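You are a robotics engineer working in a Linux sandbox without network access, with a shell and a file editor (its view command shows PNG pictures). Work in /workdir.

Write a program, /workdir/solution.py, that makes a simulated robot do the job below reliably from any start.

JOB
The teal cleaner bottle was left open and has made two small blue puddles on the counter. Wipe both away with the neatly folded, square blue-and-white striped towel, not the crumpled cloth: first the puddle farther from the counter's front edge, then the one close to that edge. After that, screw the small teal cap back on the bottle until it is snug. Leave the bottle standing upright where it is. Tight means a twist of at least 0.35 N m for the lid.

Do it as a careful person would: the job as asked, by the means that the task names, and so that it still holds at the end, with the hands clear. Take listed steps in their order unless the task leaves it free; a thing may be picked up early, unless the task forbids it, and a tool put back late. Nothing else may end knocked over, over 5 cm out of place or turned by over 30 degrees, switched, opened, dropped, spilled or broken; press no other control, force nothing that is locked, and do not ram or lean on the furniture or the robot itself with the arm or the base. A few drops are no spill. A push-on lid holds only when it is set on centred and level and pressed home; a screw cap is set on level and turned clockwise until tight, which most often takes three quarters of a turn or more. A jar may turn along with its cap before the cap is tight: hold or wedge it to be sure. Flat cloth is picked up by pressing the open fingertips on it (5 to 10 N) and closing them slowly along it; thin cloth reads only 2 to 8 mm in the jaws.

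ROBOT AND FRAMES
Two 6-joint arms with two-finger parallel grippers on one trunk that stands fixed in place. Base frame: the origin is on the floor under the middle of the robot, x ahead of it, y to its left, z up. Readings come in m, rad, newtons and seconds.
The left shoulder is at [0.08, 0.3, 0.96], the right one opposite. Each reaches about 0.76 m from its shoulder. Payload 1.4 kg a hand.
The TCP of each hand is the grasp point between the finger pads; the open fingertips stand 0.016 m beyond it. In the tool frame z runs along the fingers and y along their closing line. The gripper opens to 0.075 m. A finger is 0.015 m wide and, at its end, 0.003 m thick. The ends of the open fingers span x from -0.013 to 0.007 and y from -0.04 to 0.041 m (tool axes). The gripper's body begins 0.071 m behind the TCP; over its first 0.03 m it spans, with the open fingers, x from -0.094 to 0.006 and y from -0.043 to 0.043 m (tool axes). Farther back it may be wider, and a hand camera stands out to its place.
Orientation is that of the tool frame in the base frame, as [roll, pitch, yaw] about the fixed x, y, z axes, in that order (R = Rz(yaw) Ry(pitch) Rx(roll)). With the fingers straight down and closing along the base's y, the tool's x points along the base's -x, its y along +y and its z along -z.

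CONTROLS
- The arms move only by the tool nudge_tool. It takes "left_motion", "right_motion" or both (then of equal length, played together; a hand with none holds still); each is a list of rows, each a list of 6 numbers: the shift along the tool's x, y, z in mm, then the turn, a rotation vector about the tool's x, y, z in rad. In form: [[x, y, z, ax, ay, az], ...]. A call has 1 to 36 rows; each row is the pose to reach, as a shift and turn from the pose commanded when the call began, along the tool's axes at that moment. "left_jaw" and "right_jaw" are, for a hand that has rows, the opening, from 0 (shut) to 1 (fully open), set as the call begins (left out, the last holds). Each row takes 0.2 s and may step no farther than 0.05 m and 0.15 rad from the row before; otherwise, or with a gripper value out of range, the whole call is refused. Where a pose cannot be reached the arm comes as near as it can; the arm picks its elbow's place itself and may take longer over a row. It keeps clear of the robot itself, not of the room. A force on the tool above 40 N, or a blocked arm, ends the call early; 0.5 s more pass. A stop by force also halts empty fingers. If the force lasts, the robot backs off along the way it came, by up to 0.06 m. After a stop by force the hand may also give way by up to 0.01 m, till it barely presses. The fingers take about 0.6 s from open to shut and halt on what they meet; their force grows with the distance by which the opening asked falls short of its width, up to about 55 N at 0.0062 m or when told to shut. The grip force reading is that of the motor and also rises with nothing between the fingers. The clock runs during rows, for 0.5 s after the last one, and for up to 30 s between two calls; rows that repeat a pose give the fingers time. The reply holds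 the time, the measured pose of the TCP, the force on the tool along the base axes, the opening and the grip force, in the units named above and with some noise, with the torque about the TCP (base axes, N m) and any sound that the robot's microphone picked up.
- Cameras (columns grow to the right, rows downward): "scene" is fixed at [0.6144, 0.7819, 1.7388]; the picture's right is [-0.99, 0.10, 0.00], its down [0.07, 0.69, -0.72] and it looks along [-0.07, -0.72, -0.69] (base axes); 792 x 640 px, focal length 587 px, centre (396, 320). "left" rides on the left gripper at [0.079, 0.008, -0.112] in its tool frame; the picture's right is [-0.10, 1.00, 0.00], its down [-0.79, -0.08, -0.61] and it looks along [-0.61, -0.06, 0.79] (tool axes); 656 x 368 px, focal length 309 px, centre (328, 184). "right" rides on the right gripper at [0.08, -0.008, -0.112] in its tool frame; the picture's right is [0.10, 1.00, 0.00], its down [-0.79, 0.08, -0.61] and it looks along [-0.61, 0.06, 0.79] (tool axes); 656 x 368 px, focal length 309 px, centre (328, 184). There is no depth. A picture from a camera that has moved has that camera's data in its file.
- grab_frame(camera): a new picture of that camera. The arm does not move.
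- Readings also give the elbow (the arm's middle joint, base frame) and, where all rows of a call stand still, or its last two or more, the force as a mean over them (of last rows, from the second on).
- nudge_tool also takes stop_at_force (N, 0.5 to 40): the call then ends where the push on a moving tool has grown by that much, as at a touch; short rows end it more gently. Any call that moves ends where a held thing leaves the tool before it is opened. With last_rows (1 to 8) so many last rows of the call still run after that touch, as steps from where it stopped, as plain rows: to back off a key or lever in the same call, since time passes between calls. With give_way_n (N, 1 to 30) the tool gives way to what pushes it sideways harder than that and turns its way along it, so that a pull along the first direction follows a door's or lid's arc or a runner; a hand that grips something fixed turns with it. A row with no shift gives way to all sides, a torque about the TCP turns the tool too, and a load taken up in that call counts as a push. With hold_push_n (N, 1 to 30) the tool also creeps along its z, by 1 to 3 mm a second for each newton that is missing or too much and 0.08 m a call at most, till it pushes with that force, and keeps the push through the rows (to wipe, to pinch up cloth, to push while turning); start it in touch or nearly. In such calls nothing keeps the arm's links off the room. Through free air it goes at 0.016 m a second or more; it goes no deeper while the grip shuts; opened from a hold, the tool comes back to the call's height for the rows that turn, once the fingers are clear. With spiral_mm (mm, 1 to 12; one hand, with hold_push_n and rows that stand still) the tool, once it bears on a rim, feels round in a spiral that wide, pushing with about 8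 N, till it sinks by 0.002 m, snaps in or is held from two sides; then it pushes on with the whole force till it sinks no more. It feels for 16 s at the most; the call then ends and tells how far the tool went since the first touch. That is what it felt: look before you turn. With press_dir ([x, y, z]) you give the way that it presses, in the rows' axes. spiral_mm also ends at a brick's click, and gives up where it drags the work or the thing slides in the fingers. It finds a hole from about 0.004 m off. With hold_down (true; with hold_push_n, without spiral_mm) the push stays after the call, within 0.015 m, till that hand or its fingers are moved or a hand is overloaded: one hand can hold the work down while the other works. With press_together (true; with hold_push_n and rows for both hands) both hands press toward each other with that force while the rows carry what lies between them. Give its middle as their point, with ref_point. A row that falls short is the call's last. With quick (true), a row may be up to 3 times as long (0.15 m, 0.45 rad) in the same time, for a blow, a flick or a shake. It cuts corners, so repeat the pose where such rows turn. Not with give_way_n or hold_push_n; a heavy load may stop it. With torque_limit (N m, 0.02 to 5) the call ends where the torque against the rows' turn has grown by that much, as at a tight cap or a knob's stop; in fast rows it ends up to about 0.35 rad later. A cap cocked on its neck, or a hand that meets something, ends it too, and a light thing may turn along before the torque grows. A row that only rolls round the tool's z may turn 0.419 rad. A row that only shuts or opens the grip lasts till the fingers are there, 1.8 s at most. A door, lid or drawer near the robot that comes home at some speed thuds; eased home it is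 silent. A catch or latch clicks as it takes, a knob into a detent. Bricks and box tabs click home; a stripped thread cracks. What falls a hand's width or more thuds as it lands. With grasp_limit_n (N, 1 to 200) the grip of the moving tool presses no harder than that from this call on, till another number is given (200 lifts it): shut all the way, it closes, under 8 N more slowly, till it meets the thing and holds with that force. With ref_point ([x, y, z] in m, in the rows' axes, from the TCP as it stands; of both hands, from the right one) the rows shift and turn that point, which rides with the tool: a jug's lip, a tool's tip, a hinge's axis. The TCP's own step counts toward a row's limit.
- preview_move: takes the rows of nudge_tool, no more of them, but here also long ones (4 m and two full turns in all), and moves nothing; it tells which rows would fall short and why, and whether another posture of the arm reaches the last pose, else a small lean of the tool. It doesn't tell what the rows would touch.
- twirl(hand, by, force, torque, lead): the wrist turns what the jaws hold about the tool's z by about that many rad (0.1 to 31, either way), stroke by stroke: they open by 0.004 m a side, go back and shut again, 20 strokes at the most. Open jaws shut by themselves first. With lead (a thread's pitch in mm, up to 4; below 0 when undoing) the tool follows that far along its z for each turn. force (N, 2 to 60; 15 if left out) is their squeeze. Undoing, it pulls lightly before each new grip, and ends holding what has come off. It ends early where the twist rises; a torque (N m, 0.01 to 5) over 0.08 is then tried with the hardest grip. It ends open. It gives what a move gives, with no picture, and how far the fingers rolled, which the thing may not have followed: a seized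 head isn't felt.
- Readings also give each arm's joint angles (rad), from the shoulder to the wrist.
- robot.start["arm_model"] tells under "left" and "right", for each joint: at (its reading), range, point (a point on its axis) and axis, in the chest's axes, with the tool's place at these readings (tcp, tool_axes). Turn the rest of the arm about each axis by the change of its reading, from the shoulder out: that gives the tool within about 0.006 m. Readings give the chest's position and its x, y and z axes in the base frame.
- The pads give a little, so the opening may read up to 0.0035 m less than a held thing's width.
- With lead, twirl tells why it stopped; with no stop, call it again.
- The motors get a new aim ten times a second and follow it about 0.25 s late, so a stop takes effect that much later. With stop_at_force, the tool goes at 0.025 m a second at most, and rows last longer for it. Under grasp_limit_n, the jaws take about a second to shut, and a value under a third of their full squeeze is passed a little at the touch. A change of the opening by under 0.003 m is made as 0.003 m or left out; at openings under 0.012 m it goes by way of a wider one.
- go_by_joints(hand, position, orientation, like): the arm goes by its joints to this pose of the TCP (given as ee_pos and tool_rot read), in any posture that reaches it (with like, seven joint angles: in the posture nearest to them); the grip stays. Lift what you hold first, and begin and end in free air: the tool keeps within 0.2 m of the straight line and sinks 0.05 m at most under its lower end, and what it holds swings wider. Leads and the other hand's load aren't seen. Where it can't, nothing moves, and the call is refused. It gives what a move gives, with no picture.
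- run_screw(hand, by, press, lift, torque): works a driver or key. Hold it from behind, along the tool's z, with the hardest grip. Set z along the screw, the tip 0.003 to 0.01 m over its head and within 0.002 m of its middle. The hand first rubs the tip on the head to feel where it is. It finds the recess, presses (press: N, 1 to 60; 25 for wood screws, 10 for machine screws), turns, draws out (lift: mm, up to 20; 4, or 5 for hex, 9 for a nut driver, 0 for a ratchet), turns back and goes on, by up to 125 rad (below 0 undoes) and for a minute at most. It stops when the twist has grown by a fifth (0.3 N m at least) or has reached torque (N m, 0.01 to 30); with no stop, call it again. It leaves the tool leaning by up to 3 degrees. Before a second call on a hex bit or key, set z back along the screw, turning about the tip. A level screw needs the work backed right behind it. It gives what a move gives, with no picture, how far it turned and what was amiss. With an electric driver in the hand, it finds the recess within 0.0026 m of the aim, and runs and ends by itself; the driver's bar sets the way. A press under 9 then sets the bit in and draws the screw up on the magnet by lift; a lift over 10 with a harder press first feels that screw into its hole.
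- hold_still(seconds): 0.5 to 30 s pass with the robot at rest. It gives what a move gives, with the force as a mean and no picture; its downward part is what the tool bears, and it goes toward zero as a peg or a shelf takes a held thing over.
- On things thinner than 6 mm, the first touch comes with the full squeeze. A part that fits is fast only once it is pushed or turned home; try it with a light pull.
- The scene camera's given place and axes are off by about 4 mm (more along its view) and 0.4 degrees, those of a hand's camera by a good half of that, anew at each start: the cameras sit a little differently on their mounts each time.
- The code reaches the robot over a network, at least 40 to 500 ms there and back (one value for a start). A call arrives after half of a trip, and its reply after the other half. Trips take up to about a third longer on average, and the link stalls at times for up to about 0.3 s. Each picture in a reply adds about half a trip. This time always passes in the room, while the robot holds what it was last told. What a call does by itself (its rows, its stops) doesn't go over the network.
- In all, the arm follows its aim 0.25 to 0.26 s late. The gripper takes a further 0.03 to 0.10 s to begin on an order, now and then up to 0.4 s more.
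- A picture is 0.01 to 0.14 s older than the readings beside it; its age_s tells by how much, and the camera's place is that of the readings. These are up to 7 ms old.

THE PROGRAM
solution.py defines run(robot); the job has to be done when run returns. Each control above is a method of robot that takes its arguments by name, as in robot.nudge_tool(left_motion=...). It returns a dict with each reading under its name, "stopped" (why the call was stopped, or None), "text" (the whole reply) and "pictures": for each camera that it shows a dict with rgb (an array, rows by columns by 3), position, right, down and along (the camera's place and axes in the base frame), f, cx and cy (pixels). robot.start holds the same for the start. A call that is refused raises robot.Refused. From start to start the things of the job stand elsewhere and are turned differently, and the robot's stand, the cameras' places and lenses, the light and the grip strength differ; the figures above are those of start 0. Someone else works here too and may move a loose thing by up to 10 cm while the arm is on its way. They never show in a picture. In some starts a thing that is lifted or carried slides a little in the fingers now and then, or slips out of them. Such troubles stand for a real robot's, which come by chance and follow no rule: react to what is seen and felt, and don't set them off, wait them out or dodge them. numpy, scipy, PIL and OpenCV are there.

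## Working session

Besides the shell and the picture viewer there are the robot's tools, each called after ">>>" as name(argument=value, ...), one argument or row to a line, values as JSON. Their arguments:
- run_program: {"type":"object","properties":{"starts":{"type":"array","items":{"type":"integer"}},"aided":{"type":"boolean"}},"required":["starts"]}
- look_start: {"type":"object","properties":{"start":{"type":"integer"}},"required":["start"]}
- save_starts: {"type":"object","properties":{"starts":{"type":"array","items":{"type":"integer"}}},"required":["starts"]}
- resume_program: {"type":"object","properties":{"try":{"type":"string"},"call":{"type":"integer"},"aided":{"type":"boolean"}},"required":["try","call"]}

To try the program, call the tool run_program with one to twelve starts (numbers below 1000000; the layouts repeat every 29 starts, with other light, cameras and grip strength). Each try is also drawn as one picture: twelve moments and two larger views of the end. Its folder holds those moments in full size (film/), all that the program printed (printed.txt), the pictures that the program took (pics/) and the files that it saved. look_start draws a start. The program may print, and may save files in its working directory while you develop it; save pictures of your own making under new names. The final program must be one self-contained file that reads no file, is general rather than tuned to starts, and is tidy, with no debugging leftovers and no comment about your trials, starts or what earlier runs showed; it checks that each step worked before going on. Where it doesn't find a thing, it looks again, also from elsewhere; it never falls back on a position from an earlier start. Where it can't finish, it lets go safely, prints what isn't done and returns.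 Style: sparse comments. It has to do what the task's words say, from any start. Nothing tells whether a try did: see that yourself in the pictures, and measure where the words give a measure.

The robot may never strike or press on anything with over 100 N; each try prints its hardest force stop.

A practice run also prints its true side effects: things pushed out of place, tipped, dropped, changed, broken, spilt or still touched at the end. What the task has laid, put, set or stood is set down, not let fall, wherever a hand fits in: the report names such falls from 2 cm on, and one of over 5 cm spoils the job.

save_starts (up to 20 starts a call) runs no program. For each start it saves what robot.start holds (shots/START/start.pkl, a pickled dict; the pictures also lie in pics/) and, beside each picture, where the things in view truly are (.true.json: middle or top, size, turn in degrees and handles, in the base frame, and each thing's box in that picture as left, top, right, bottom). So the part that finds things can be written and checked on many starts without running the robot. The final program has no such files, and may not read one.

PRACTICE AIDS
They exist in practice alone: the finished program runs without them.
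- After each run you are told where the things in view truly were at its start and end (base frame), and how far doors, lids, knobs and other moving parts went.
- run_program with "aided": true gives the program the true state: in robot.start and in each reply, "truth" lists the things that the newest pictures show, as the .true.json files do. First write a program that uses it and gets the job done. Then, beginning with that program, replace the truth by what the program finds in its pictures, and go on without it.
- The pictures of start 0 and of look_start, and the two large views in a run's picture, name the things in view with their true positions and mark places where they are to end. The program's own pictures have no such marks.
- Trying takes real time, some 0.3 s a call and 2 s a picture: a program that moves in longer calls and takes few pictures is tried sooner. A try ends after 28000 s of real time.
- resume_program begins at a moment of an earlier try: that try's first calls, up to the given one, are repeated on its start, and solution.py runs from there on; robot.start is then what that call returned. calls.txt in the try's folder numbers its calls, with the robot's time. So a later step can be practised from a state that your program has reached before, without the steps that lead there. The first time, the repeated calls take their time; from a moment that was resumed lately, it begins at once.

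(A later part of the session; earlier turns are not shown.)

```bash
cd /workdir/dev; cat p1_base.py p2_view.py p4_things.py p7_run.py dbg.py rp.py t35.py t36.py
```

```text
import itertools

import cv2
import numpy as np
from scipy.ndimage import map_coordinates
from scipy.optimize import least_squares
from scipy.spatial import ConvexHull
from scipy.spatial.transform import Rotation

# Sizes of the things and of the furniture, in m.
COUNTER, SLAB = 0.914, 0.03
CAP_R, CAP_H, MOUTH_R = 0.020, 0.024, 0.018
NECK_R, NECK_TOP = 0.0171, 0.2335
SEATED, PERCHED = 0.009, 0.026  # the cap's middle over the neck's top: on the thread, and merely resting there
BOTTLE_PROFILE = np.array([  # height, half length, half width, squareness
    [0.000, 0.0460, 0.0270, 3.0], [0.004, 0.0495, 0.0300, 3.0], [0.155, 0.0498, 0.0300, 2.9],
    [0.166, 0.0480, 0.0290, 2.6], [0.190, 0.0346, 0.0245, 2.3], [0.210, 0.0230, 0.0203, 2.1],
    [0.221, 0.0182, 0.0174, 2.0], [NECK_TOP, NECK_R, NECK_R, 2.0]])
TOWEL_SIDE, TOWEL_H = 0.161, 0.017
JAW_SPAN = 0.075
FINGERTIP = np.array([0.007, 0.0, 0.016])  # its lower corner, in tool axes

UP = np.array([0.0, 0.0, 1.0])
rad = np.radians
norm = np.linalg.norm


class Trouble(Exception):
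    pass


def rot(v):
    return Rotation.from_rotvec(v).as_matrix()


def rotvec(R):
    return Rotation.from_matrix(R).as_rotvec()


def unit(v):
    return v / norm(v, axis=-1, keepdims=True)


def heading(angle):
    return np.array([np.cos(angle), np.sin(angle), 0.0])


def wrap(angle, period):
    return (angle + period / 2) % period - period / 2


def aim(yaw, pitch):
    """Tool axes with a level closing line and the fingers pitched below the horizon."""
    z = heading(yaw) * np.cos(pitch) - UP * np.sin(pitch)
    y = heading(yaw + np.pi / 2)
    return np.column_stack([np.cross(y, z), y, z])


def yaw_of(R):
    return np.arctan2(-R[0, 1], R[1, 1])


def disc(radius):
    return cv2.getStructuringElement(cv2.MORPH_ELLIPSE, (2 * radius + 1,) * 2)


class View:
    """A picture with its camera."""

    def __init__(self, picture):
        self.rgb = picture["rgb"]
        self.img = self.rgb.astype(np.float32)
        self.f = picture["f"]
        self.centre = np.array([picture["cx"], picture["cy"]]) - 0.5
        self.pos = np.array(picture["position"], float)
        axes = np.column_stack([picture["right"], picture["down"], picture["along"]])
        self.R = Rotation.from_matrix(axes).as_matrix()
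        self.size = np.array(self.rgb.shape[1::-1])
        self.hidden = np.zeros(self.rgb.shape[:2], np.uint8)
        self.arms = []
        pixels = self.img[::4, ::4].reshape(-1, 3)
        low, high = np.percentile(pixels.min(1), [60, 90])
        white = np.median(pixels[(pixels.min(1) >= low) & (pixels.min(1) <= high)], 0) + 1
        r, g, b = (cv2.GaussianBlur(self.img, (0, 0), 0.7) * (white.mean() / white)).transpose(2, 0, 1)
        green = (g - r) / (g + r + 25)
        hue = np.clip((0.34 - np.abs(b - g) / (g + 12)) / 0.1, 0, 1)
        self.teal = (green > 0.14) & (hue > 0.5) & (b < 1.1 * g + 4)
        self.tint = (np.sqrt(np.clip((green - 0.02) / 0.16, 0, 1)) * hue).astype(np.float32)

    def project(self, points):
        d = (np.asarray(points) - self.pos) @ self.R
        return self.centre + self.f * d[..., :2] / np.maximum(d[..., 2:], 1e-3)

    def rays(self, uv):
        d = (np.asarray(uv, float) - self.centre) / self.f
        return np.concatenate([d, np.ones_like(d[..., :1])], -1) @ self.R.T

    def on_level(self, uv, z):
        d = self.rays(uv)
        return self.pos + d * (z - self.pos[2]) / np.minimum(d[..., 2:], -1e-6)

    def inside(self, uv, margin=1):
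        return np.all((uv >= margin) & (uv <= self.size - 1 - margin), -1)

    def sample(self, layer, uv):
        return map_coordinates(layer, [uv[..., 1], uv[..., 0]], order=1, mode="nearest")

    def hide(self, points, grow=0):
        hull = cv2.convexHull(np.clip(self.project(points), -5000, 5000).astype(np.int32))
        cv2.fillConvexPoly(self.hidden, hull, 1)
        if grow:
            cv2.polylines(self.hidden, [hull], True, 1, 2 * grow)


def outline(view, foot, axis, radius, height, parts, bevel=0.0):
    """Picture points and outward normals of a cylinder's outline.

    parts maps "top", "foot" and "side" to the share of each that is wanted."""
    toward = view.pos - foot
    level = toward @ axis
    flat = toward - level * axis
    u = unit(flat)
    v = np.cross(axis, u)
    tangent = np.arccos(min(0.99, radius / norm(flat)))
    points, along = [], []
    for name, h, r, far in (("top", height, radius - bevel, level > height), ("foot", 0.0, radius, level < 0)):
        if name in parts:
            a = np.linspace(-1, 1, 25) * parts[name]
            a = np.pi + a * (np.pi - tangent) if far else a * tangent
            c, s = np.cos(a)[:, None], np.sin(a)[:, None]
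            points.append(foot + h * axis + r * (c * u + s * v))
            along.append(c * v - s * u)
    if "side" in parts:
        h = np.linspace(*parts["side"], 10)[:, None] * height
        for a in (tangent, -tangent):
            points.append(foot + h * axis + radius * (np.cos(a) * u + np.sin(a) * v))
            along.append(np.tile(axis, (10, 1)))
    points, along = np.vstack(points), np.vstack(along)
    uv = view.project(points)
    normals = unit(view.project(points + 1e-4 * along) - uv) @ [[0, 1], [-1, 0]]
    middle = view.project(foot + axis * height / 2)
    return uv, normals * np.sign(np.sum(normals * (uv - middle), 1))[:, None]


def search_outline(view, shape, guess, reach):
    """The place within reach of the guess where the shape best borders a teal patch."""
    ray = unit(guess - view.pos)
    distance = norm(guess - view.pos)
    best = (-1.0, guess)
    pad = int(min(220, 1.3 * reach * view.f / distance)) + 2
    layer = np.pad(np.where(view.hidden > 0, np.nan, view.tint), 2 * pad + 8, constant_values=np.nan)
    for scale in np.exp(np.arange(-1, 1.01, 0.25) * min(reach / distance, 0.2)):
        place = view.pos + ray * distance * scale
        uv, normals = shape(place)
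        score = np.zeros((2 * pad + 1, 2 * pad + 1), np.float32)
        gap = np.clip(0.0012 * view.f / distance, 1.5, 3.0)
        for point, normal in zip(uv, normals):
            if view.inside(point, 6 - pad):
                (u0, v0), (u1, v1) = np.round([point - gap * normal, point + gap * normal]).astype(int) + pad + 8
                n = 2 * pad + 1
                score += np.nan_to_num(layer[v0:v0 + n, u0:u0 + n] - layer[v1:v1 + n, u1:u1 + n])
        v, u = np.unravel_index(score.argmax(), score.shape)
        if score[v, u] / len(uv) > best[0]:
            moved = view.rays(view.project(place) + [u - pad, v - pad])
            best = (score[v, u] / len(uv), view.pos + moved * ((place - view.pos) @ view.R[:, 2]))
    return best


def find_edges(view, layer, uv, normals, reach):
    """For each point, how far along its normal the layer falls off, and a weight."""
    steps = np.arange(-reach - 3, reach + 3.01, 0.5)
    at = uv[:, None] + steps[None, :, None] * normals[:, None]
    colour = np.stack([view.sample(view.img[..., k], at) for k in range(3)], -1)
    values = view.sample(layer, at)
    slope = norm(colour[:, 2:] - colour[:, :-2], axis=-1)[:, 5:-5]
    border = np.clip(values[:, :-12] - values[:, 12:], 0, 1)
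    offsets = steps[6:-6]
    peak = (slope * border).argmax(1)
    rows = np.arange(len(uv))
    near = (np.abs(offsets - offsets[peak][:, None]) < 1.6) * slope ** 2 + 1e-9
    shift = (near * offsets).sum(1) / near.sum(1)
    weight = np.clip(slope[rows, peak] / 20, 0, 1) * (border[rows, peak] > 0.25)
    clear = view.inside(uv + shift[:, None] * normals, 3) & (view.sample(view.hidden, uv) == 0)
    return uv + shift[:, None] * normals, normals, weight * clear


def fit_outline(view, shape, start, spread, prior=None, hollow=None):
    """Refines the shape's parameters on the picture's edges; also gives the share of edges that agree.

    hollow is a further shape along which light gives way to dark."""
    x = np.array(start, float)
    prior = start if prior is None else prior
    parts = [(shape, view.tint, 1)] + ([(hollow, np.log(view.img[..., 1] + 8), 2.5)] if hollow else [])
    for reach in (5, 3, 2.5):
        found = [find_edges(view, layer, *part(x), reach * wider) for part, layer, wider in parts]
        edges, normals, weight = (np.concatenate(column) for column in zip(*found))

        def off(y):
            return np.sum((np.vstack([part(y)[0] for part, _, _ in parts]) - edges) * normals, 1)

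        x = least_squares(lambda y: np.r_[weight * off(y) / 0.4, (y - prior) / spread], x,
                          loss="soft_l1", x_scale=spread, max_nfev=12).x
    return x, np.mean((weight > 0.15) & (np.abs(off(x)) < 1.2))


def neck_shape(view, axis=UP):
    return lambda top: outline(view, top - 0.016 * axis, axis, NECK_R, 0.016, {"top": 0.95, "side": (0.45, 0.92)})


def cap_shape(view, parts, axis=UP):
    def shape(x):
        a = axis if len(x) == 3 else unit(axis + np.r_[x[3:], 0])
        return outline(view, x[:3] - a * CAP_H / 2, a, CAP_R, CAP_H, parts, bevel=0.0016)

    return shape


def mouth_shape(view):
    """The near half of the opening of a cap that is seen from below."""
    def shape(x):
        axis = unit(UP + np.r_[x[3:], 0])
        uv, normals = outline(view, x[:3] - axis * (CAP_H / 2 + 0.01), axis, MOUTH_R, 0.01, {"top": 0.7})
        return uv, -normals

    return shape


STANDING_CAP = {"top": 0.9, "foot": 0.9, "side": (0.1, 0.85)}
SCREWED_CAP = {"top": 0.9, "side": (0.1, 0.85)}
HELD_CAP = {"top": 0.55, "foot": 0.97, "side": (0.02, 0.25)}


def locate(view, shape, guess, reach, least=0.5):
    score, place = search_outline(view, shape, guess, reach)
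    if score < 0.3:
        return None
    place, share = fit_outline(view, shape, place, np.full(3, 0.02))
    return place if share >= least else None


def box(low, high):
    return np.stack(np.meshgrid(*zip(low, high)), -1).reshape(-1, 3)


def straight_edges(view):
    """Normals of the planes through the camera and each straight edge, and the edges' lengths."""
    grey = np.clip(330 * (view.img.mean(2) / 255) ** 0.6, 0, 255).astype(np.uint8)
    found = cv2.createLineSegmentDetector(cv2.LSD_REFINE_STD, 0.8, 0.6, 1.0).detect(grey)[0]
    ends = np.zeros((0, 2, 2)) if found is None else found.reshape(-1, 2, 2)
    skip = cv2.dilate(view.hidden | view.teal, np.ones((15, 15), np.uint8))
    lengths = norm(ends[:, 0] - ends[:, 1], axis=1)
    covered = sum(view.sample(skip, ends[:, 0] * t + ends[:, 1] * (1 - t)) for t in (0.1, 0.5, 0.9))
    keep = (lengths > 18) & (covered < 2)
    return unit(np.cross(view.rays(ends[keep, 0]), view.rays(ends[keep, 1]))), lengths[keep]




def bottle_mesh():
    z = np.unique(np.r_[BOTTLE_PROFILE[:, 0], np.arange(0.014, NECK_TOP, 0.008)].round(4))
    a, b, n = (np.interp(z, BOTTLE_PROFILE[:, 0], column)[:, None] for column in BOTTLE_PROFILE.T[1:])
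    angle = np.linspace(0, 2 * np.pi, 48, endpoint=False)
    r = (np.abs(np.cos(angle)) ** n + np.abs(np.sin(angle)) ** n) ** (-1 / n)
    mesh = np.stack([a * r * np.cos(angle), b * r * np.sin(angle), z[:, None] + 0 * r], -1)
    mesh = np.concatenate([mesh[:1] * [0.95, 0.95, 1], mesh, mesh[-1:] * [0.97, 0.97, 1]])
    return mesh, unit(np.cross(np.roll(mesh, -1, 1) - np.roll(mesh, 1, 1), np.gradient(mesh, axis=0)))


BOTTLE_MESH, BOTTLE_NORMALS = bottle_mesh()


def bottle_shape(view, near, capped=False):
    """The bottle's outline as a function of foot and yaw, for poses near the given one; labels are left out."""
    facing = np.sum(((view.pos - near[:3]) @ rot(UP * near[3]) - BOTTLE_MESH) * BOTTLE_NORMALS, -1)
    i, j = np.nonzero(facing * np.roll(facing, -1, 1) < 0)
    k, m = np.nonzero(facing[:-1, ::2] * facing[1:, ::2] < 0)
    a, b = (np.r_[i, k], np.r_[j, 2 * m]), (np.r_[i, k + 1], np.r_[(j + 1) % facing.shape[1], 2 * m])
    t = (facing[a] / (facing[a] - facing[b]))[:, None]
    points, normals = (M[a] * (1 - t) + M[b] * t for M in (BOTTLE_MESH, BOTTLE_NORMALS))
    label = (np.abs(points[:, 0]) < 0.04) & (points[:, 2] > 0.012) & (points[:, 2] < 0.115)
    keep = np.flatnonzero(~label & (points[:, 2] < 0.222))
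    cells = view.project(near[:3] + points[keep] @ rot(UP * near[3]).T) * norm(view.pos - near[:3]) / view.f // 0.006
    keep = keep[np.unique(cells, axis=0, return_index=True)[1]]  # evenly spread, however steep the view
    top, radius = (SEATED + CAP_H / 2, CAP_R) if capped else (0.0, NECK_R)

    def shape(x):
        R = rot(UP * (x[3] if len(x) > 3 else near[3]))
        at = x[:3] + points[keep] @ R.T
        uv = view.project(at)
        rim = outline(view, x[:3] + (NECK_TOP + top - 0.01) * UP, UP, radius, 0.01, {"top": 0.9})
        outward = unit(view.project(at + 1e-4 * normals[keep] @ R.T) - uv)
        return np.vstack([uv, rim[0][::2]]), np.vstack([outward, rim[1][::2]])

    return shape


def fit_bottle(view, guess, reach, yaws, capped=False):
    """The bottle's foot and yaw, and the share of its outline that the picture bears out."""
    rough = []
    for yaw in yaws:
        score, foot = search_outline(view, bottle_shape(view, np.r_[guess, yaw], capped), guess, reach)
        rough.append((score, np.r_[foot, yaw]))
    best = (0.0, None)
    for score, x in sorted(rough, key=lambda item: -item[0])[:5]:
        for _ in range(3):
            x, share = fit_outline(view, bottle_shape(view, x, capped), x, np.array([0.03, 0.03, 0.004, 0.3]),
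                                   prior=np.r_[x[:2], COUNTER, x[3]])
        if share > best[0] and abs(x[2] - COUNTER) < 0.028:
            best = (share, x)
    return best[::-1]


def teal_patches(view):
    mask = cv2.morphologyEx((view.teal & (view.hidden == 0)).astype(np.uint8), cv2.MORPH_OPEN, np.ones((3, 3)))
    _, _, stats, centres = cv2.connectedComponentsWithStats(mask)
    return [(stats[k, cv2.CC_STAT_AREA], centres[k]) for k in 1 + np.argsort(-stats[1:, cv2.CC_STAT_AREA])]


def within_reach(p):
    return 0.25 < p[0] < 0.85 and abs(p[1]) < 0.6


def find_bottle(view):
    for area, centre in teal_patches(view)[:3]:
        middle = view.on_level(centre, COUNTER + 0.14)
        if within_reach(middle) and area * (norm(middle - view.pos) / view.f) ** 2 > 0.0025:
            pose, share = fit_bottle(view, middle - 0.14 * UP, 0.07, rad(np.arange(0, 180, 15)))
            if share > 0.35:
                return pose
    return None


def hide_bottle(view, pose):
    mesh = (pose[:3] + BOTTLE_MESH @ rot(UP * pose[3]).T)
    for rings in (mesh[:-7], mesh[-8:]):
        view.hide(rings.reshape(-1, 3), grow=3)


def teal_rise(view, top):
    """How far the teal reaches over the bare neck's top, in a picture taken from the side."""
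    toward = unit((view.pos - top) * [1, 1, 0])
    rises, across = np.arange(-0.03, 0.06, 0.001), np.linspace(-0.03, 0.03, 21)
    points = (np.r_[top[:2], COUNTER + NECK_TOP] + CAP_R * toward
              + rises[:, None, None] * UP + across[:, None] * np.cross(UP, toward))
    teal = view.sample(view.tint, view.project(points)) > 0.5
    return rises[0] + 0.001 * np.sum(teal.sum(1) >= 5)


def find_cap(view):
    """The cap on the counter, or else a teal patch that may be a piece of it."""
    piece = None
    for area, centre in teal_patches(view)[:8]:
        guess = view.on_level(centre, COUNTER + CAP_H / 2)
        if within_reach(guess) and 1e-4 < area * (norm(guess - view.pos) / view.f) ** 2 < 3e-3:
            place = locate(view, cap_shape(view, STANDING_CAP), guess, 0.025)
            if place is not None:
                return view.on_level(view.project(place), guess[2])
            piece = guess if piece is None else piece
    return piece


class Plan:
    """The counter from above at one height, with its colour taken as white."""

    CELL = 0.002
    X, Y = np.arange(0.2, 0.9, CELL), np.arange(-0.55, 0.65, CELL)

    def __init__(self, view, z=COUNTER):
        self.view = view
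        self.points = np.stack(np.meshgrid(self.X, self.Y, [z], indexing="ij"), -1)[:, :, 0]
        uv = view.project(self.points).astype(np.float32)
        image = cv2.GaussianBlur(cv2.remap(view.img, uv, None, cv2.INTER_LINEAR), (0, 0), 0.8)
        self.seen = view.inside(uv) & (cv2.remap(view.hidden, uv, None, cv2.INTER_NEAREST) == 0)
        pixels = image[self.seen & (self.points[..., 0] > 0.5)]
        if len(pixels) < 500:
            pixels = image.reshape(-1, 3)
        low, high = np.percentile(pixels.min(1), [40, 80])
        bright, burnt = image[..., 0] > 232, image.min(2) > 240
        image /= np.median(pixels[(pixels.min(1) >= low) & (pixels.min(1) <= high)], 0) + 1
        self.r, self.g, self.b = image.transpose(2, 0, 1)
        self.blue = (self.b - self.r) / (self.b + self.r + 0.05)
        self.glare = bright & (self.r > 1.05) & (burnt | (self.blue > 0.06))  # a lamp's reflection can pass for blue
        navy = (self.blue > 0.22) & (self.g < 0.78 * self.b) & (self.b > 0.25) & self.seen
        self.cloth = cv2.morphologyEx(navy.astype(np.uint8), cv2.MORPH_CLOSE, disc(5))
        self.things = self.cloth | (self.g > 0.9 * self.b) & (self.r < 0.62 * self.g)

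    def edge(self, contrast=0.06):
        """The x of the counter's front edge."""
        pale = cv2.GaussianBlur(np.minimum(self.b, 1) + 2 * np.minimum(self.blue, 0), (0, 0), 1.0)
        seen = self.seen[6:] & self.seen[:-6]
        step = np.clip(pale[6:] - pale[:-6], -0.2, 0.2) * seen
        x = self.X[3:-3]
        score = step.sum(1) / np.maximum(seen.sum(1), 100) * (x < 0.62)
        if score.max() < contrast:
            return None
        deepest = x[score > max(0.05, 0.45 * score.max())].max()
        peak = (x > deepest - 0.02) * np.maximum(score, 0) ** 4
        found = peak @ x / peak.sum() - 0.008  # the rounded rim is shaded
        # From the front, it is the lower rim of the slab that stands out.
        return found + max(found - self.view.pos[0], 0) * SLAB / (self.view.pos[2] - COUNTER)

    def towel(self, edge):
        """The middle of the striped square and the heading of its stripes."""
        seen = (self.seen & (self.points[..., 0] > edge)).astype(np.float32)
        evidence = seen * (2.0 * self.cloth - 1).astype(np.float32)
        u, v = np.mgrid[-75:76, -75:76] * self.CELL
        yaws, scores = rad(np.arange(0, 90, 3)), []
        for yaw in yaws:
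            reach = np.maximum(np.abs(u * np.cos(yaw) + v * np.sin(yaw)), np.abs(v * np.cos(yaw) - u * np.sin(yaw)))
            inner = (reach < TOWEL_SIDE / 2).astype(np.float32)
            kernel = inner - ((reach > TOWEL_SIDE / 2 + 0.006) & (reach < TOWEL_SIDE / 2 + 0.03))
            match, total, shown = (cv2.filter2D(layer, -1, k, borderType=cv2.BORDER_CONSTANT)
                                   for layer, k in ((evidence, kernel), (seen, np.abs(kernel)), (seen, inner)))
            scores.append(match / (total + 1000) * (shown > 0.45 * inner.sum()))
        score, best_yaw = np.max(scores, 0), yaws[np.argmax(scores, 0)]
        gx, gy = np.gradient(self.blue)
        while score.max() > 0.55:
            peak = np.unravel_index(score.argmax(), score.shape)
            distance = norm(self.points - self.points[peak], axis=-1)
            stripes = (gy - 1j * gx)[(distance < 0.065) & (cv2.erode(seen, disc(3)) > 0)] ** 2
            # A crumpled cloth has stripes too, but not straight ones.
            if abs(stripes.sum()) > 0.92 * np.abs(stripes).sum():
                along = np.angle(stripes.sum()) / 2
                across = heading(along + np.pi / 2)
                # The white stripe on the side away from the camera passes for counter.
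                middle = self.points[peak] + 0.015 * across * (across @ unit(self.points[peak] - self.view.pos))
                return middle[:2], along + wrap(best_yaw[peak] - along, np.pi / 2)
            score[distance < 0.1] = 0
        return None

    def wet(self):
        pale_blue = (self.blue > 0.09) & (self.g > 0.74 * self.b) & (self.g < 0.97 * self.b) & (self.b > 0.45)
        mask = pale_blue & self.seen & ~self.glare & (cv2.dilate(self.things, disc(7)) == 0)
        return cv2.morphologyEx(mask.astype(np.uint8), cv2.MORPH_OPEN, disc(1))

    def streaks(self):
        """Blue traces too thin or faint to count as wet."""
        other = cv2.dilate(cv2.dilate(self.things, disc(6)) | self.glare | ~self.seen | (self.b < 0.45), disc(5))
        return (cv2.morphologyEx(self.blue, cv2.MORPH_TOPHAT, disc(4)) > 0.03) & (self.blue > 0.02) & (other == 0)

    def puddles(self, edge):
        """The middles of the blue patches on the counter's front part, the largest first."""
        mask = cv2.morphologyEx(self.wet(), cv2.MORPH_CLOSE, disc(4))
        mask[(self.X < edge + 0.005) | (self.X > edge + 0.33)] = 0
        _, labels, stats, _ = cv2.connectedComponentsWithStats(mask)
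        areas = stats[:, cv2.CC_STAT_AREA] * self.CELL ** 2
        bare = (np.abs(self.blue) < 0.08) & (self.b > 0.45)
        found = []
        for k in np.argsort(-areas):
            if k and 6e-4 < areas[k] < 6e-3:
                patch = (labels == k).astype(np.uint8)
                around = (cv2.dilate(patch, disc(10)) > cv2.dilate(patch, disc(3))) & self.seen
                points = self.points[patch > 0][:, :2]
                narrow, wide = np.sqrt(np.linalg.eigvalsh(np.cov(points.T)))
                # Unlike a blue thing, a puddle lets nearly all of the counter's blue through.
                if (bare[around].sum() > 0.8 * around.sum() and wide < 3 * narrow
                        and np.median(self.b[patch > 0]) > 0.82 * np.median(self.b[around])):
                    found.append(points.mean(0))
        return found


def persist(step, recover, tries=4):
    """Does the step, recovering and trying again after trouble; tells whether it got done."""
    for attempt in range(tries):
        try:
            if attempt:
                recover()
            step()
            return True
        except (Trouble, ValueError, cv2.error) as trouble:
            print(f"Trouble: {trouble}.")
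    return False


def run(robot):
    room = Room(robot)
    wiping, capping = Wiping(room), Capping(room)
    if persist(room.survey, lambda: None, tries=2):
        if not SKIP_WIPE: persist(wiping.finish, wiping.back_off)
        persist(wiping.back_off, lambda: None, tries=2)
    if wiping.wiped == 2 or SKIP_WIPE:
        persist(capping.finish, capping.recover, tries=10)
        persist(capping.let_go, lambda: None, tries=2)
    room.scene(); say('end')
    undone = [what for what, done in (
        ("wiping the far puddle", wiping.wiped > 0), ("wiping the near puddle", wiping.wiped > 1),
        ("putting the towel back", wiping.in_place()), ("screwing the cap tight", capping.tight),
        ("putting the bottle back", capping.in_place())) if not done]
    print(f"Not done: {', '.join(undone)}." if undone else "Both puddles are wiped and the cap is tight.")


# ---- development wrapper ----
import pickle, traceback, time
np.set_printoptions(precision=4, suppress=True, linewidth=200)
LOG = []
SAY = open('say.txt', 'w')
_print = print
def print(*a):
    _print(*a, file=SAY, flush=True)
    if not str(a[0]).startswith(('<', '  <')): _print(f'[{len(LOG)-1}]', *a)
class Spy:
    def __init__(s, robot):
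        s._r = robot; s.start = robot.start; s.Refused = robot.Refused; LOG.append(robot.start)
    def __getattr__(s, name):
        def f(**k):
            o = getattr(s._r, name)(**k); o2 = dict(o); o2['call'] = (name, k); LOG.append(o2)
            if o.get('stopped'): print(f'  <{len(LOG)-1}> STOP', o['stopped'])
            for l in o['text'].split('\n'):
                if l and not l.startswith(('left_', 'right_', 'time', 'chest', 'taken', 'stopped', 'stops so', 'truth')) and 'joints allow' not in l: print(f'  <{len(LOG)-1}> TEXT', l[:200])
            return o
        return f
def TR(name):
    for o in LOG[::-1]:
        for x in o.get('truth', []):
            if x['name'] == name: return x
def say(*a):
    s = ''
    if 'truth' in LOG[-1]:
        b, c = TR('cleaner bottle'), TR('lid')
        w = TR('folded tea towel')
        s = f"| W {w['centre'][:2]} {w['yaw']} | B {b['centre']} {b['yaw']} {b['tilt']} C {c['centre']} {c['yaw']} {c['tilt']}"
    print(f'<{len(LOG)-1}>', *a, s)
_run = run
def run(robot):
    try: _run(Spy(robot))
    finally:
        for o in LOG:
            for p in o.get('pictures', {}).values():
                if o is not LOG[0]: p['png'] = cv2.imencode('.png', p.pop('rgb'))[1]
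        pickle.dump(LOG, open('log.pkl', 'wb'))
# replay helper: views with corrected camera from a log
import pickle,sys,glob,time
from PIL import Image
exec(open('/workdir/dev/p1_base.py').read()+open('/workdir/dev/p2_view.py').read()+open('/workdir/dev/p3_hand.py').read()+open('/workdir/dev/p4_things.py').read())
from mont import mont
np.set_printoptions(precision=4,suppress=True,linewidth=200)
def load(r):
    L=pickle.load(open(glob.glob(f'/workdir/runs/{r}' if r.endswith('/') else f'/workdir/runs/{r}*')[0]+'/log.pkl','rb'))
    for o in L:
        for p in o.get('pictures',{}).values():
            if 'png' in p: p['rgb']=cv2.imdecode(p.pop('png'),1)
    return L
class FL:
    def __init__(s,r): s.reading=r
def views(L,side,offsets=None,model=None):
    link=FL(model or L[0]);h=Hand(link,side)
    if offsets is not None: h.offsets=rad(np.array(offsets,float))
    for i,o in enumerate(L):
        if side+'_ee_pos' in o: link.reading=o
        if side in o.get('pictures',{}): yield i,h,h.look(o['pictures'][side])
def draw(v,uvs,S=4,W=80):
    c=np.vstack(uvs).mean(0).astype(int);im=np.pad(v.rgb,((W*2,W*2),(W*2,W*2),(0,0)))[c[1]+W:c[1]+3*W,c[0]+W:c[0]+3*W]
    im=cv2.resize((255*(im/255)**0.7).astype(np.uint8),None,fx=S,fy=S,interpolation=cv2.INTER_CUBIC)
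    for uv in uvs:
        for p in uv: cv2.circle(im,tuple(np.round((p-c+W+0.5)*S-0.5).astype(int).tolist()),1,(255,0,0),-1)
    return im
import re,os
from rp import *
from multiprocessing import Pool
def area(v):
    c=cv2.findContours(cv2.morphologyEx((v.tint>0.5).astype(np.uint8),cv2.MORPH_CLOSE,disc(4)),cv2.RETR_EXTERNAL,cv2.CHAIN_APPROX_SIMPLE)[0]
    return max(map(cv2.contourArea,c))
def job(f):
    idx=[int(m.group(1)) for m in re.finditer(r'<(\d+)> lifted',open(f).read())]
    if not idx or not os.path.exists(f[:-7]+'log.pkl'): return []
    L=pickle.load(open(f[:-7]+'log.pkl','rb'));out=[]
    def V(i):
        p=dict(L[i]['pictures']['right']);p['rgb']=cv2.imdecode(p['png'],1);return View(p)
    for i in idx:
        J=[j for j in range(i,0,-1) if L[j]['call'][0]=='grab_frame' and 'right' in L[j]['pictures']][:2]
        a,b=V(J[0]),V(J[1])
        out.append((f.split('/')[3],i,a.teal.sum()/b.teal.sum(),a.tint.sum()/b.tint.sum(),area(a)/area(b)))
    return out
R=sum(Pool(4).map(job,sorted(glob.glob('/workdir/runs/0[2-9]*/say.txt'))),[])
A=np.array([r[2:] for r in R]);print(len(R))
for k,n in enumerate(('teal','tint','area')): print(n,np.sort(A[:,k])[:9].round(3),np.sort(A[:,k])[-4:].round(3),[R[i][:2] for i in np.argsort(A[:,k])[:4]])
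import json,re
from rp import *
def V(p):
    d=json.load(open(p[:-3]+'json'));d['rgb']=np.array(Image.open(p).convert('RGB'));return View(d)
for n in ('109','125','190','232','246','252'):
    v=V(f'/workdir/runs/053_start6914/pics/{n}_left.png')
    a,c=teal_patches(v)[0];g=np.array([.6,-.26,1.02]);d=norm(g-v.pos);g=v.pos+unit(v.rays(c))*d
    # undo the wrist's unknown lean by shifting the camera's axes
    want=unit(np.array([.6,-.26,1.0])-v.pos)*1;have=unit(v.rays(c));ax=np.cross(have,want);ax[2]=0;v.R=rot(ax)@v.R
    g=v.on_level(c,1.0)-[0,0,1.0-COUNTER]
    out=[]
    for y in range(0,180,15):
        x,sh=fit_bottle(v,g,0.05,[rad(y)],True)
        if x is not None: out.append((round(np.degrees(x[3])%180),round(float(sh),2)))
    print(n,sorted(set(out),key=lambda t:-t[1])[:8])
print()
N=0;bad=[]
for f in sorted(glob.glob('/workdir/runs/0[2-9]*/say.txt')):
    prev=None;grp=[]
    for l in open(f):
        m=re.search(r'<(\d+)> bottle \[([^\]]*)\] ([-\d.e]+) ([\d.]+) .*B \[[^\]]*\] ([-\d.]+)',l)
        if m:
            i=int(m.group(1));e=wrap(float(m.group(3))-float(m.group(5)),180);r=(i,round(e),round(float(m.group(4)),2))
            if grp and len(grp[-1])==1 and grp[-1][0][2]<=0.54 and i-grp[-1][0][0]<=5 and last: grp[-1].append(r)
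            else: grp.append([r])
        last=bool(m)
    for g in grp:
        N+=1;b=max(g,key=lambda r:r[2])
        if abs(b[1])>14: bad.append((f.split('/')[3],g))
print(N,len(bad))
for b in bad: print(b)
```

```bash
cd /workdir/dev; cat p3_hand.py; ls /workdir; ls /workdir/tries 2>/dev/null | tail -30
```

```text
def hand_hull(opening):
    """Points on the fingers, the gripper's body, the wrist and, last, the camera, in tool axes."""
    half = opening / 2
    finger = np.array([(0.007, half + 0.004, 0.016), (-0.013, half + 0.004, 0.016), (0.007, half + 0.012, -0.015),
                       (0.007, half + 0.022, -0.045), (-0.055, half + 0.022, -0.045), (0.007, half + 0.028, -0.071),
                       (-0.094, half + 0.028, -0.071)])
    return np.vstack([finger, finger * [1, -1, 1], [(-0.044, 0, -0.071), (0.006, 0, -0.071)],
                      box([-0.094, -0.048, -0.1], [0.006, 0.048, -0.071]),
                      box([-0.08, -0.035, -0.2], [-0.01, 0.035, -0.14]),
                      box([0.067, -0.02, -0.124], [0.092, 0.02, -0.1])])


class Hand:
    """One arm. Poses are true ones: the readings corrected by joint offsets that its camera measures."""

    JOINTS = [0, 1, 3, 4, 5, 6]
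    STIFFNESS = np.array([80.0, 80.0, 80.0, 10.0, 10.0, 10.0])
    OFFSET_SPREAD = rad([0.4, 0.4, 0.4, 2.5, 2.5, 3.0])
    EASY = np.array([0.0, 0.4, 1.5, 0.0, 1.57, 0.0])

    def __init__(self, link, side):
        self.link, self.side = link, side
        model = link.reading["arm_model"][side]
        chest = np.array(link.reading["chest position"])
        self.q0 = np.array(model["at"])[self.JOINTS]
        self.axes = unit(np.array(model["axis"])[self.JOINTS])
        self.points = np.array(model["point"])[self.JOINTS] + chest
        self.low, self.high = (np.array(model["range"])[self.JOINTS] + [0.04, -0.04]).T
        self.low[2] = 0.3
        self.shoulder = self.points[0, :2]
        self.p0 = np.array(model["tcp"]) + chest
        self.R0 = Rotation.from_matrix(np.array(model["tool_axes"]).T).as_matrix()
        self.offsets = np.zeros(6)
        self.lines = []
        self.sent = self.read_pose()
        self.adrift = False  # after a stop or a row that fell short, the commanded pose is only roughly known

    def get(self, name):
        return self.link.reading[f"{self.side}_{name}"]

    def angles(self):
        return np.array(self.get("joint angles"))[self.JOINTS]

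    def read_pose(self):
        return np.array(self.get("ee_pos")), Rotation.from_euler("xyz", self.get("tool_rot")).as_matrix()

    def bearing(self, p):
        x, y = np.asarray(p)[:2] - self.shoulder
        return np.arctan2(y, x), np.hypot(x, y)

    def rest_pose(self, swing=0.0):
        return np.r_[self.shoulder, 1.02] + 0.18 * heading(swing), aim(swing, rad(80))

    def chain(self, q):
        R, t, axes, points = np.eye(3), np.zeros(3), [], []
        for axis, point, turn in zip(self.axes, self.points, rot(self.axes * (q - self.q0)[:, None])):
            axes.append(R @ axis)
            points.append(R @ point + t)
            t = t + R @ (point - turn @ point)
            R = R @ turn
        return R @ self.p0 + t, R @ self.R0, np.array(axes), np.array(points)

    def fk(self, q):
        return self.chain(q)[:2]

    def jacobian(self, q):
        p, _, axes, points = self.chain(q)
        return np.vstack([np.cross(axes, p - points).T, axes.T])

    def ik(self, p, R, seed=None, strict=True):
        """Joint readings for a true pose, or None if it is out of reach."""
        q = self.EASY if seed is None else seed
        scale = np.array([1, 1, 1, 0.2, 0.2, 0.2])
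        for _ in range(40):
            at, turned, axes, points = self.chain(q + self.offsets)
            miss = np.r_[p - at, rotvec(R @ turned.T)] * scale
            if norm(miss) < 1e-4:
                return q
            J = np.vstack([np.cross(axes, at - points).T, axes.T]) * scale[:, None]
            step = np.linalg.solve(J.T @ J + 1e-5 * np.eye(6), J.T @ miss)
            barred = (q <= self.low) & (step < 0) | (q >= self.high) & (step > 0)
            if barred.any():
                J = J * ~barred
                step = np.linalg.solve(J.T @ J + 1e-5 * np.eye(6), J.T @ miss)
            if np.abs(step).max() < 1e-4:
                break
            q = np.clip(q + step * min(1, 0.4 / np.abs(step).max()), self.low, self.high)
        return None if strict else q

    def corrected(self, p, R, q):
        (a, A), (b, B) = self.fk(q), self.fk(q + self.offsets)
        return b + B @ A.T @ (p - a), B @ A.T @ R

    def pose(self):
        return self.corrected(*self.read_pose(), self.angles())

    def sent_angles(self):
        q = self.angles()
        for _ in range(4):
            at, turned = self.fk(q)
            J = self.jacobian(q)
            miss = np.r_[self.sent[0] - at, rotvec(self.sent[1] @ turned.T)]
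            q = q + np.linalg.solve(J.T @ J + 1e-6 * np.eye(6), J.T @ miss)
        return q

    def cover(self, view):
        """Marks what this arm hides in another camera's picture."""
        p, R, _, points = self.chain(self.angles() + self.offsets)
        joints = [points[1], points[2], points[3], points[4], p + R @ [-0.044, 0, -0.11]]
        for a, b in zip(joints, joints[1:]):
            view.hide(np.vstack([end + box([-0.04] * 3, [0.04] * 3) for end in (a, b)]), grow=3)
        view.hide(p + hand_hull(self.get("grip_width"))[:-8] @ R.T, grow=5)
        view.hide(p + box([-0.02, -0.02, -0.13], [0.095, 0.02, -0.095]) @ R.T, grow=3)

    def look(self, picture=None, level=False):
        view = View(picture or self.link.picture(self.side))
        p, R = self.read_pose()
        half = self.get("grip_width") / 2
        for s in (-1, 1):
            finger = [(0.007, half + 0.001, 0.016), (0.007, half + 0.004, 0.016), (0.007, half + 0.027, -0.071),
                      (0.0, half + 0.022, -0.045), (-0.08, half + 0.001, -0.06), (-0.08, half + 0.03, -0.07)]
            view.hide(p + np.array(finger) * [1, s, 1] @ R.T)
        view.hide(p + box([-0.09, -0.058, -0.1], [0.007, 0.058, -0.066]) @ R.T)
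        if level:
            self.learn_offsets(view)
        view.pos, view.R = self.corrected(view.pos, view.R, self.angles())
        return view

    def learn_offsets(self, view):
        """Fits the joint offsets so that the room's straight edges run along the base axes."""
        normals, lengths = straight_edges(view)
        q = self.angles()
        if len(lengths) < 6 or any(norm(q - angles) < 0.15 for angles, _, _ in self.lines):
            return
        if not self.lines:
            grid = rad(np.arange(-9, 9.1, 0.75))
            turns = np.stack(np.meshgrid(grid, grid, grid), -1).reshape(-1, 3)
            skew = np.abs(np.einsum("kij,nj->kni", rot(turns), normals)).min(2)
            best = turns[(np.exp(-0.5 * (skew / (0.008 + 0.3 / lengths)) ** 2) @ lengths).argmax()]
            self.offsets[3:] = np.linalg.lstsq(self.jacobian(q)[3:, 3:], best, rcond=0.1)[0]
        self.lines.append((q, normals @ self.fk(q)[1], lengths))
        for gate in (0.03, 0.015, 0.012):
            information, pull = np.diag(self.OFFSET_SPREAD ** -2.0), -self.offsets / self.OFFSET_SPREAD ** 2
            for angles, in_tool, lengths in self.lines:
                _, R, axes, _ = self.chain(angles + self.offsets)
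                n = in_tool @ R.T
                along = np.eye(3)[np.abs(n).argmin(1)]
                skew = np.sum(n * along, 1)
                weight = (1 / (0.003 + 1.5 * lengths ** -1.5)) ** 2 * np.exp(-(skew / (gate + 0.2 / lengths)) ** 2)
                A = np.cross(n, along)
                H, g = A.T @ (A * weight[:, None]), -A.T @ (skew * weight)
                # The arm also flexes a little differently in each posture.
                soften = np.linalg.inv(np.eye(3) + H * rad(0.4) ** 2)
                information = information + axes @ soften @ H @ axes.T
                pull = pull + axes @ soften @ g
            self.offsets = self.offsets + np.linalg.solve(information, pull)

    def send(self, path, jaw=None, **options):
        """Plays joint vectors as rows; tells whether they were cut short."""
        poses = [self.fk(q) for q in path]
        for i in range(0, len(poses), 36):
            p, R = self.sent
            part = poses[i:i + 36]
            rows = [np.r_[R.T @ (a - p) * 1000, rotvec(R.T @ A)].tolist() for a, A in part]
            if jaw is not None:
                options[f"{self.side}_jaw"] = float(np.clip(jaw / JAW_SPAN, 0, 1))
            reply = self.link.call("nudge_tool", **{f"{self.side}_motion": rows}, **options)
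            self.sent = part[-1]
            self.adrift |= "out of reach" in reply["text"]
            if reply["stopped"] or "would meet" in reply["text"]:
                self.sent, self.adrift = self.read_pose(), True
                return True
        return False

    def spaced(self, waypoints, step=0.035, turn=0.12):
        """Joint vectors from the commanded ones through the waypoints, close enough to be rows."""
        path, a = [], self.sent_angles()
        for b in waypoints:
            places = [self.fk(a + (b - a) * t) for t in np.linspace(0, 1, 5)]
            longest = max(max(norm(p1 - p0) / step, norm(rotvec(R1 @ R0.T)) / turn)
                          for (p0, R0), (p1, R1) in zip(places, places[1:]))
            n = int(max(4 * longest, abs(b[2] - a[2]) / (3.5 * step))) + 1
            path += [a + (b - a) * (k + 1) / n for k in range(n)]
            a = b
        return path

    def reaches(self, p, R, bend=0.3):
        q = self.ik(p, R)
        return q is not None and q[2] >= bend

    def solve(self, p, R, seed=None):
        """Joint readings for a pose, or for one close to it."""
        q = self.ik(p, R, self.angles() if seed is None else seed)
        q = self.ik(p, R, strict=False) if q is None else q
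        if norm(self.fk(q + self.offsets)[0] - p) > 0.025:
            raise Trouble(f"the {self.side} hand cannot reach {np.round(p, 2)}")
        return q

    def swing(self, p, R, step=0.035, **options):
        return self.send(self.spaced([self.solve(p, R)], step), **options)

    def line(self, start, end):
        (a, A), (b, B) = start, end
        turn = rotvec(B @ A.T)
        n = int(max(norm(b - a) / 0.03, norm(turn) / 0.11)) + 1
        path, q = [], self.angles()
        for t in np.arange(1, n + 1) / n:
            q = self.ik(a + (b - a) * t, rot(turn * t) @ A, q, strict=False)
            path.append(q)
        return path

    def move(self, p, R=None, step=0.035, **options):
        here = self.fk(self.sent_angles() + self.offsets)
        return self.send(self.spaced(self.line(here, (p, here[1] if R is None else R)), step), **options)

    def shift(self, by, rows=4, turn=(0, 0, 0), **options):
        """Moves the command on from where it is, so that the lag of the joints carries over."""
        q = self.sent_angles()
        p, R = self.fk(q + self.offsets)
        end = self.ik(p + by, rot(turn) @ R, q, strict=False)
        return self.send(self.spaced([q + (end - q) * (k + 1) / rows for k in range(rows)]), **options)

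    def settle(self, p, R, point=np.zeros(3), flat=0.001, upright=0.003, tries=7):
        """Brings a point of the tool to p against the joints' friction."""
        for _ in range(tries):
            at, turned = self.pose()
            miss, turn = p - at - turned @ point, rotvec(R @ turned.T)
            if norm(miss[:2]) < flat and abs(miss[2]) < upright and norm(turn) < rad(2):
                return True
            self.shift(miss * [1, 1, 0.7], turn=turn * 0.6 * (norm(turn) > rad(1)))
        return False

    def load(self, q, push, drag=np.zeros(3)):
        """The command that presses down, and drags, with these forces from the joint angles q."""
        return q + (drag - push * UP) @ self.jacobian(q)[:3] / self.STIFFNESS

    def grip(self, opening, force=None):
        options = {} if force is None else {"grasp_limit_n": force}
        self.send([self.sent_angles()] * 5, jaw=opening, **options)
        return self.get("grip_width")

    def anchor(self, p, R):
        """An absolute move, after which the commanded pose is known exactly."""
        p, R = self.fk(self.solve(p, R))
        self.link.call("go_by_joints", hand=self.side, position=p.tolist(),
                       orientation=Rotation.from_matrix(R).as_euler("xyz").tolist())
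        self.sent, self.adrift = (p, R), False


class Link:
    def __init__(self, robot):
        self.robot = robot
        self.start = self.reading = robot.start

    def call(self, name, **arguments):
        try:
            self.reading = getattr(self.robot, name)(**arguments)
        except self.robot.Refused as refusal:
            raise Trouble(f"a move was refused ({refusal})") from None
        return self.reading

    def picture(self, camera):
        return self.robot.grab_frame(camera=camera)["pictures"][camera]


__pycache__
dev
pics
runs
shots
solution.py
start0
```

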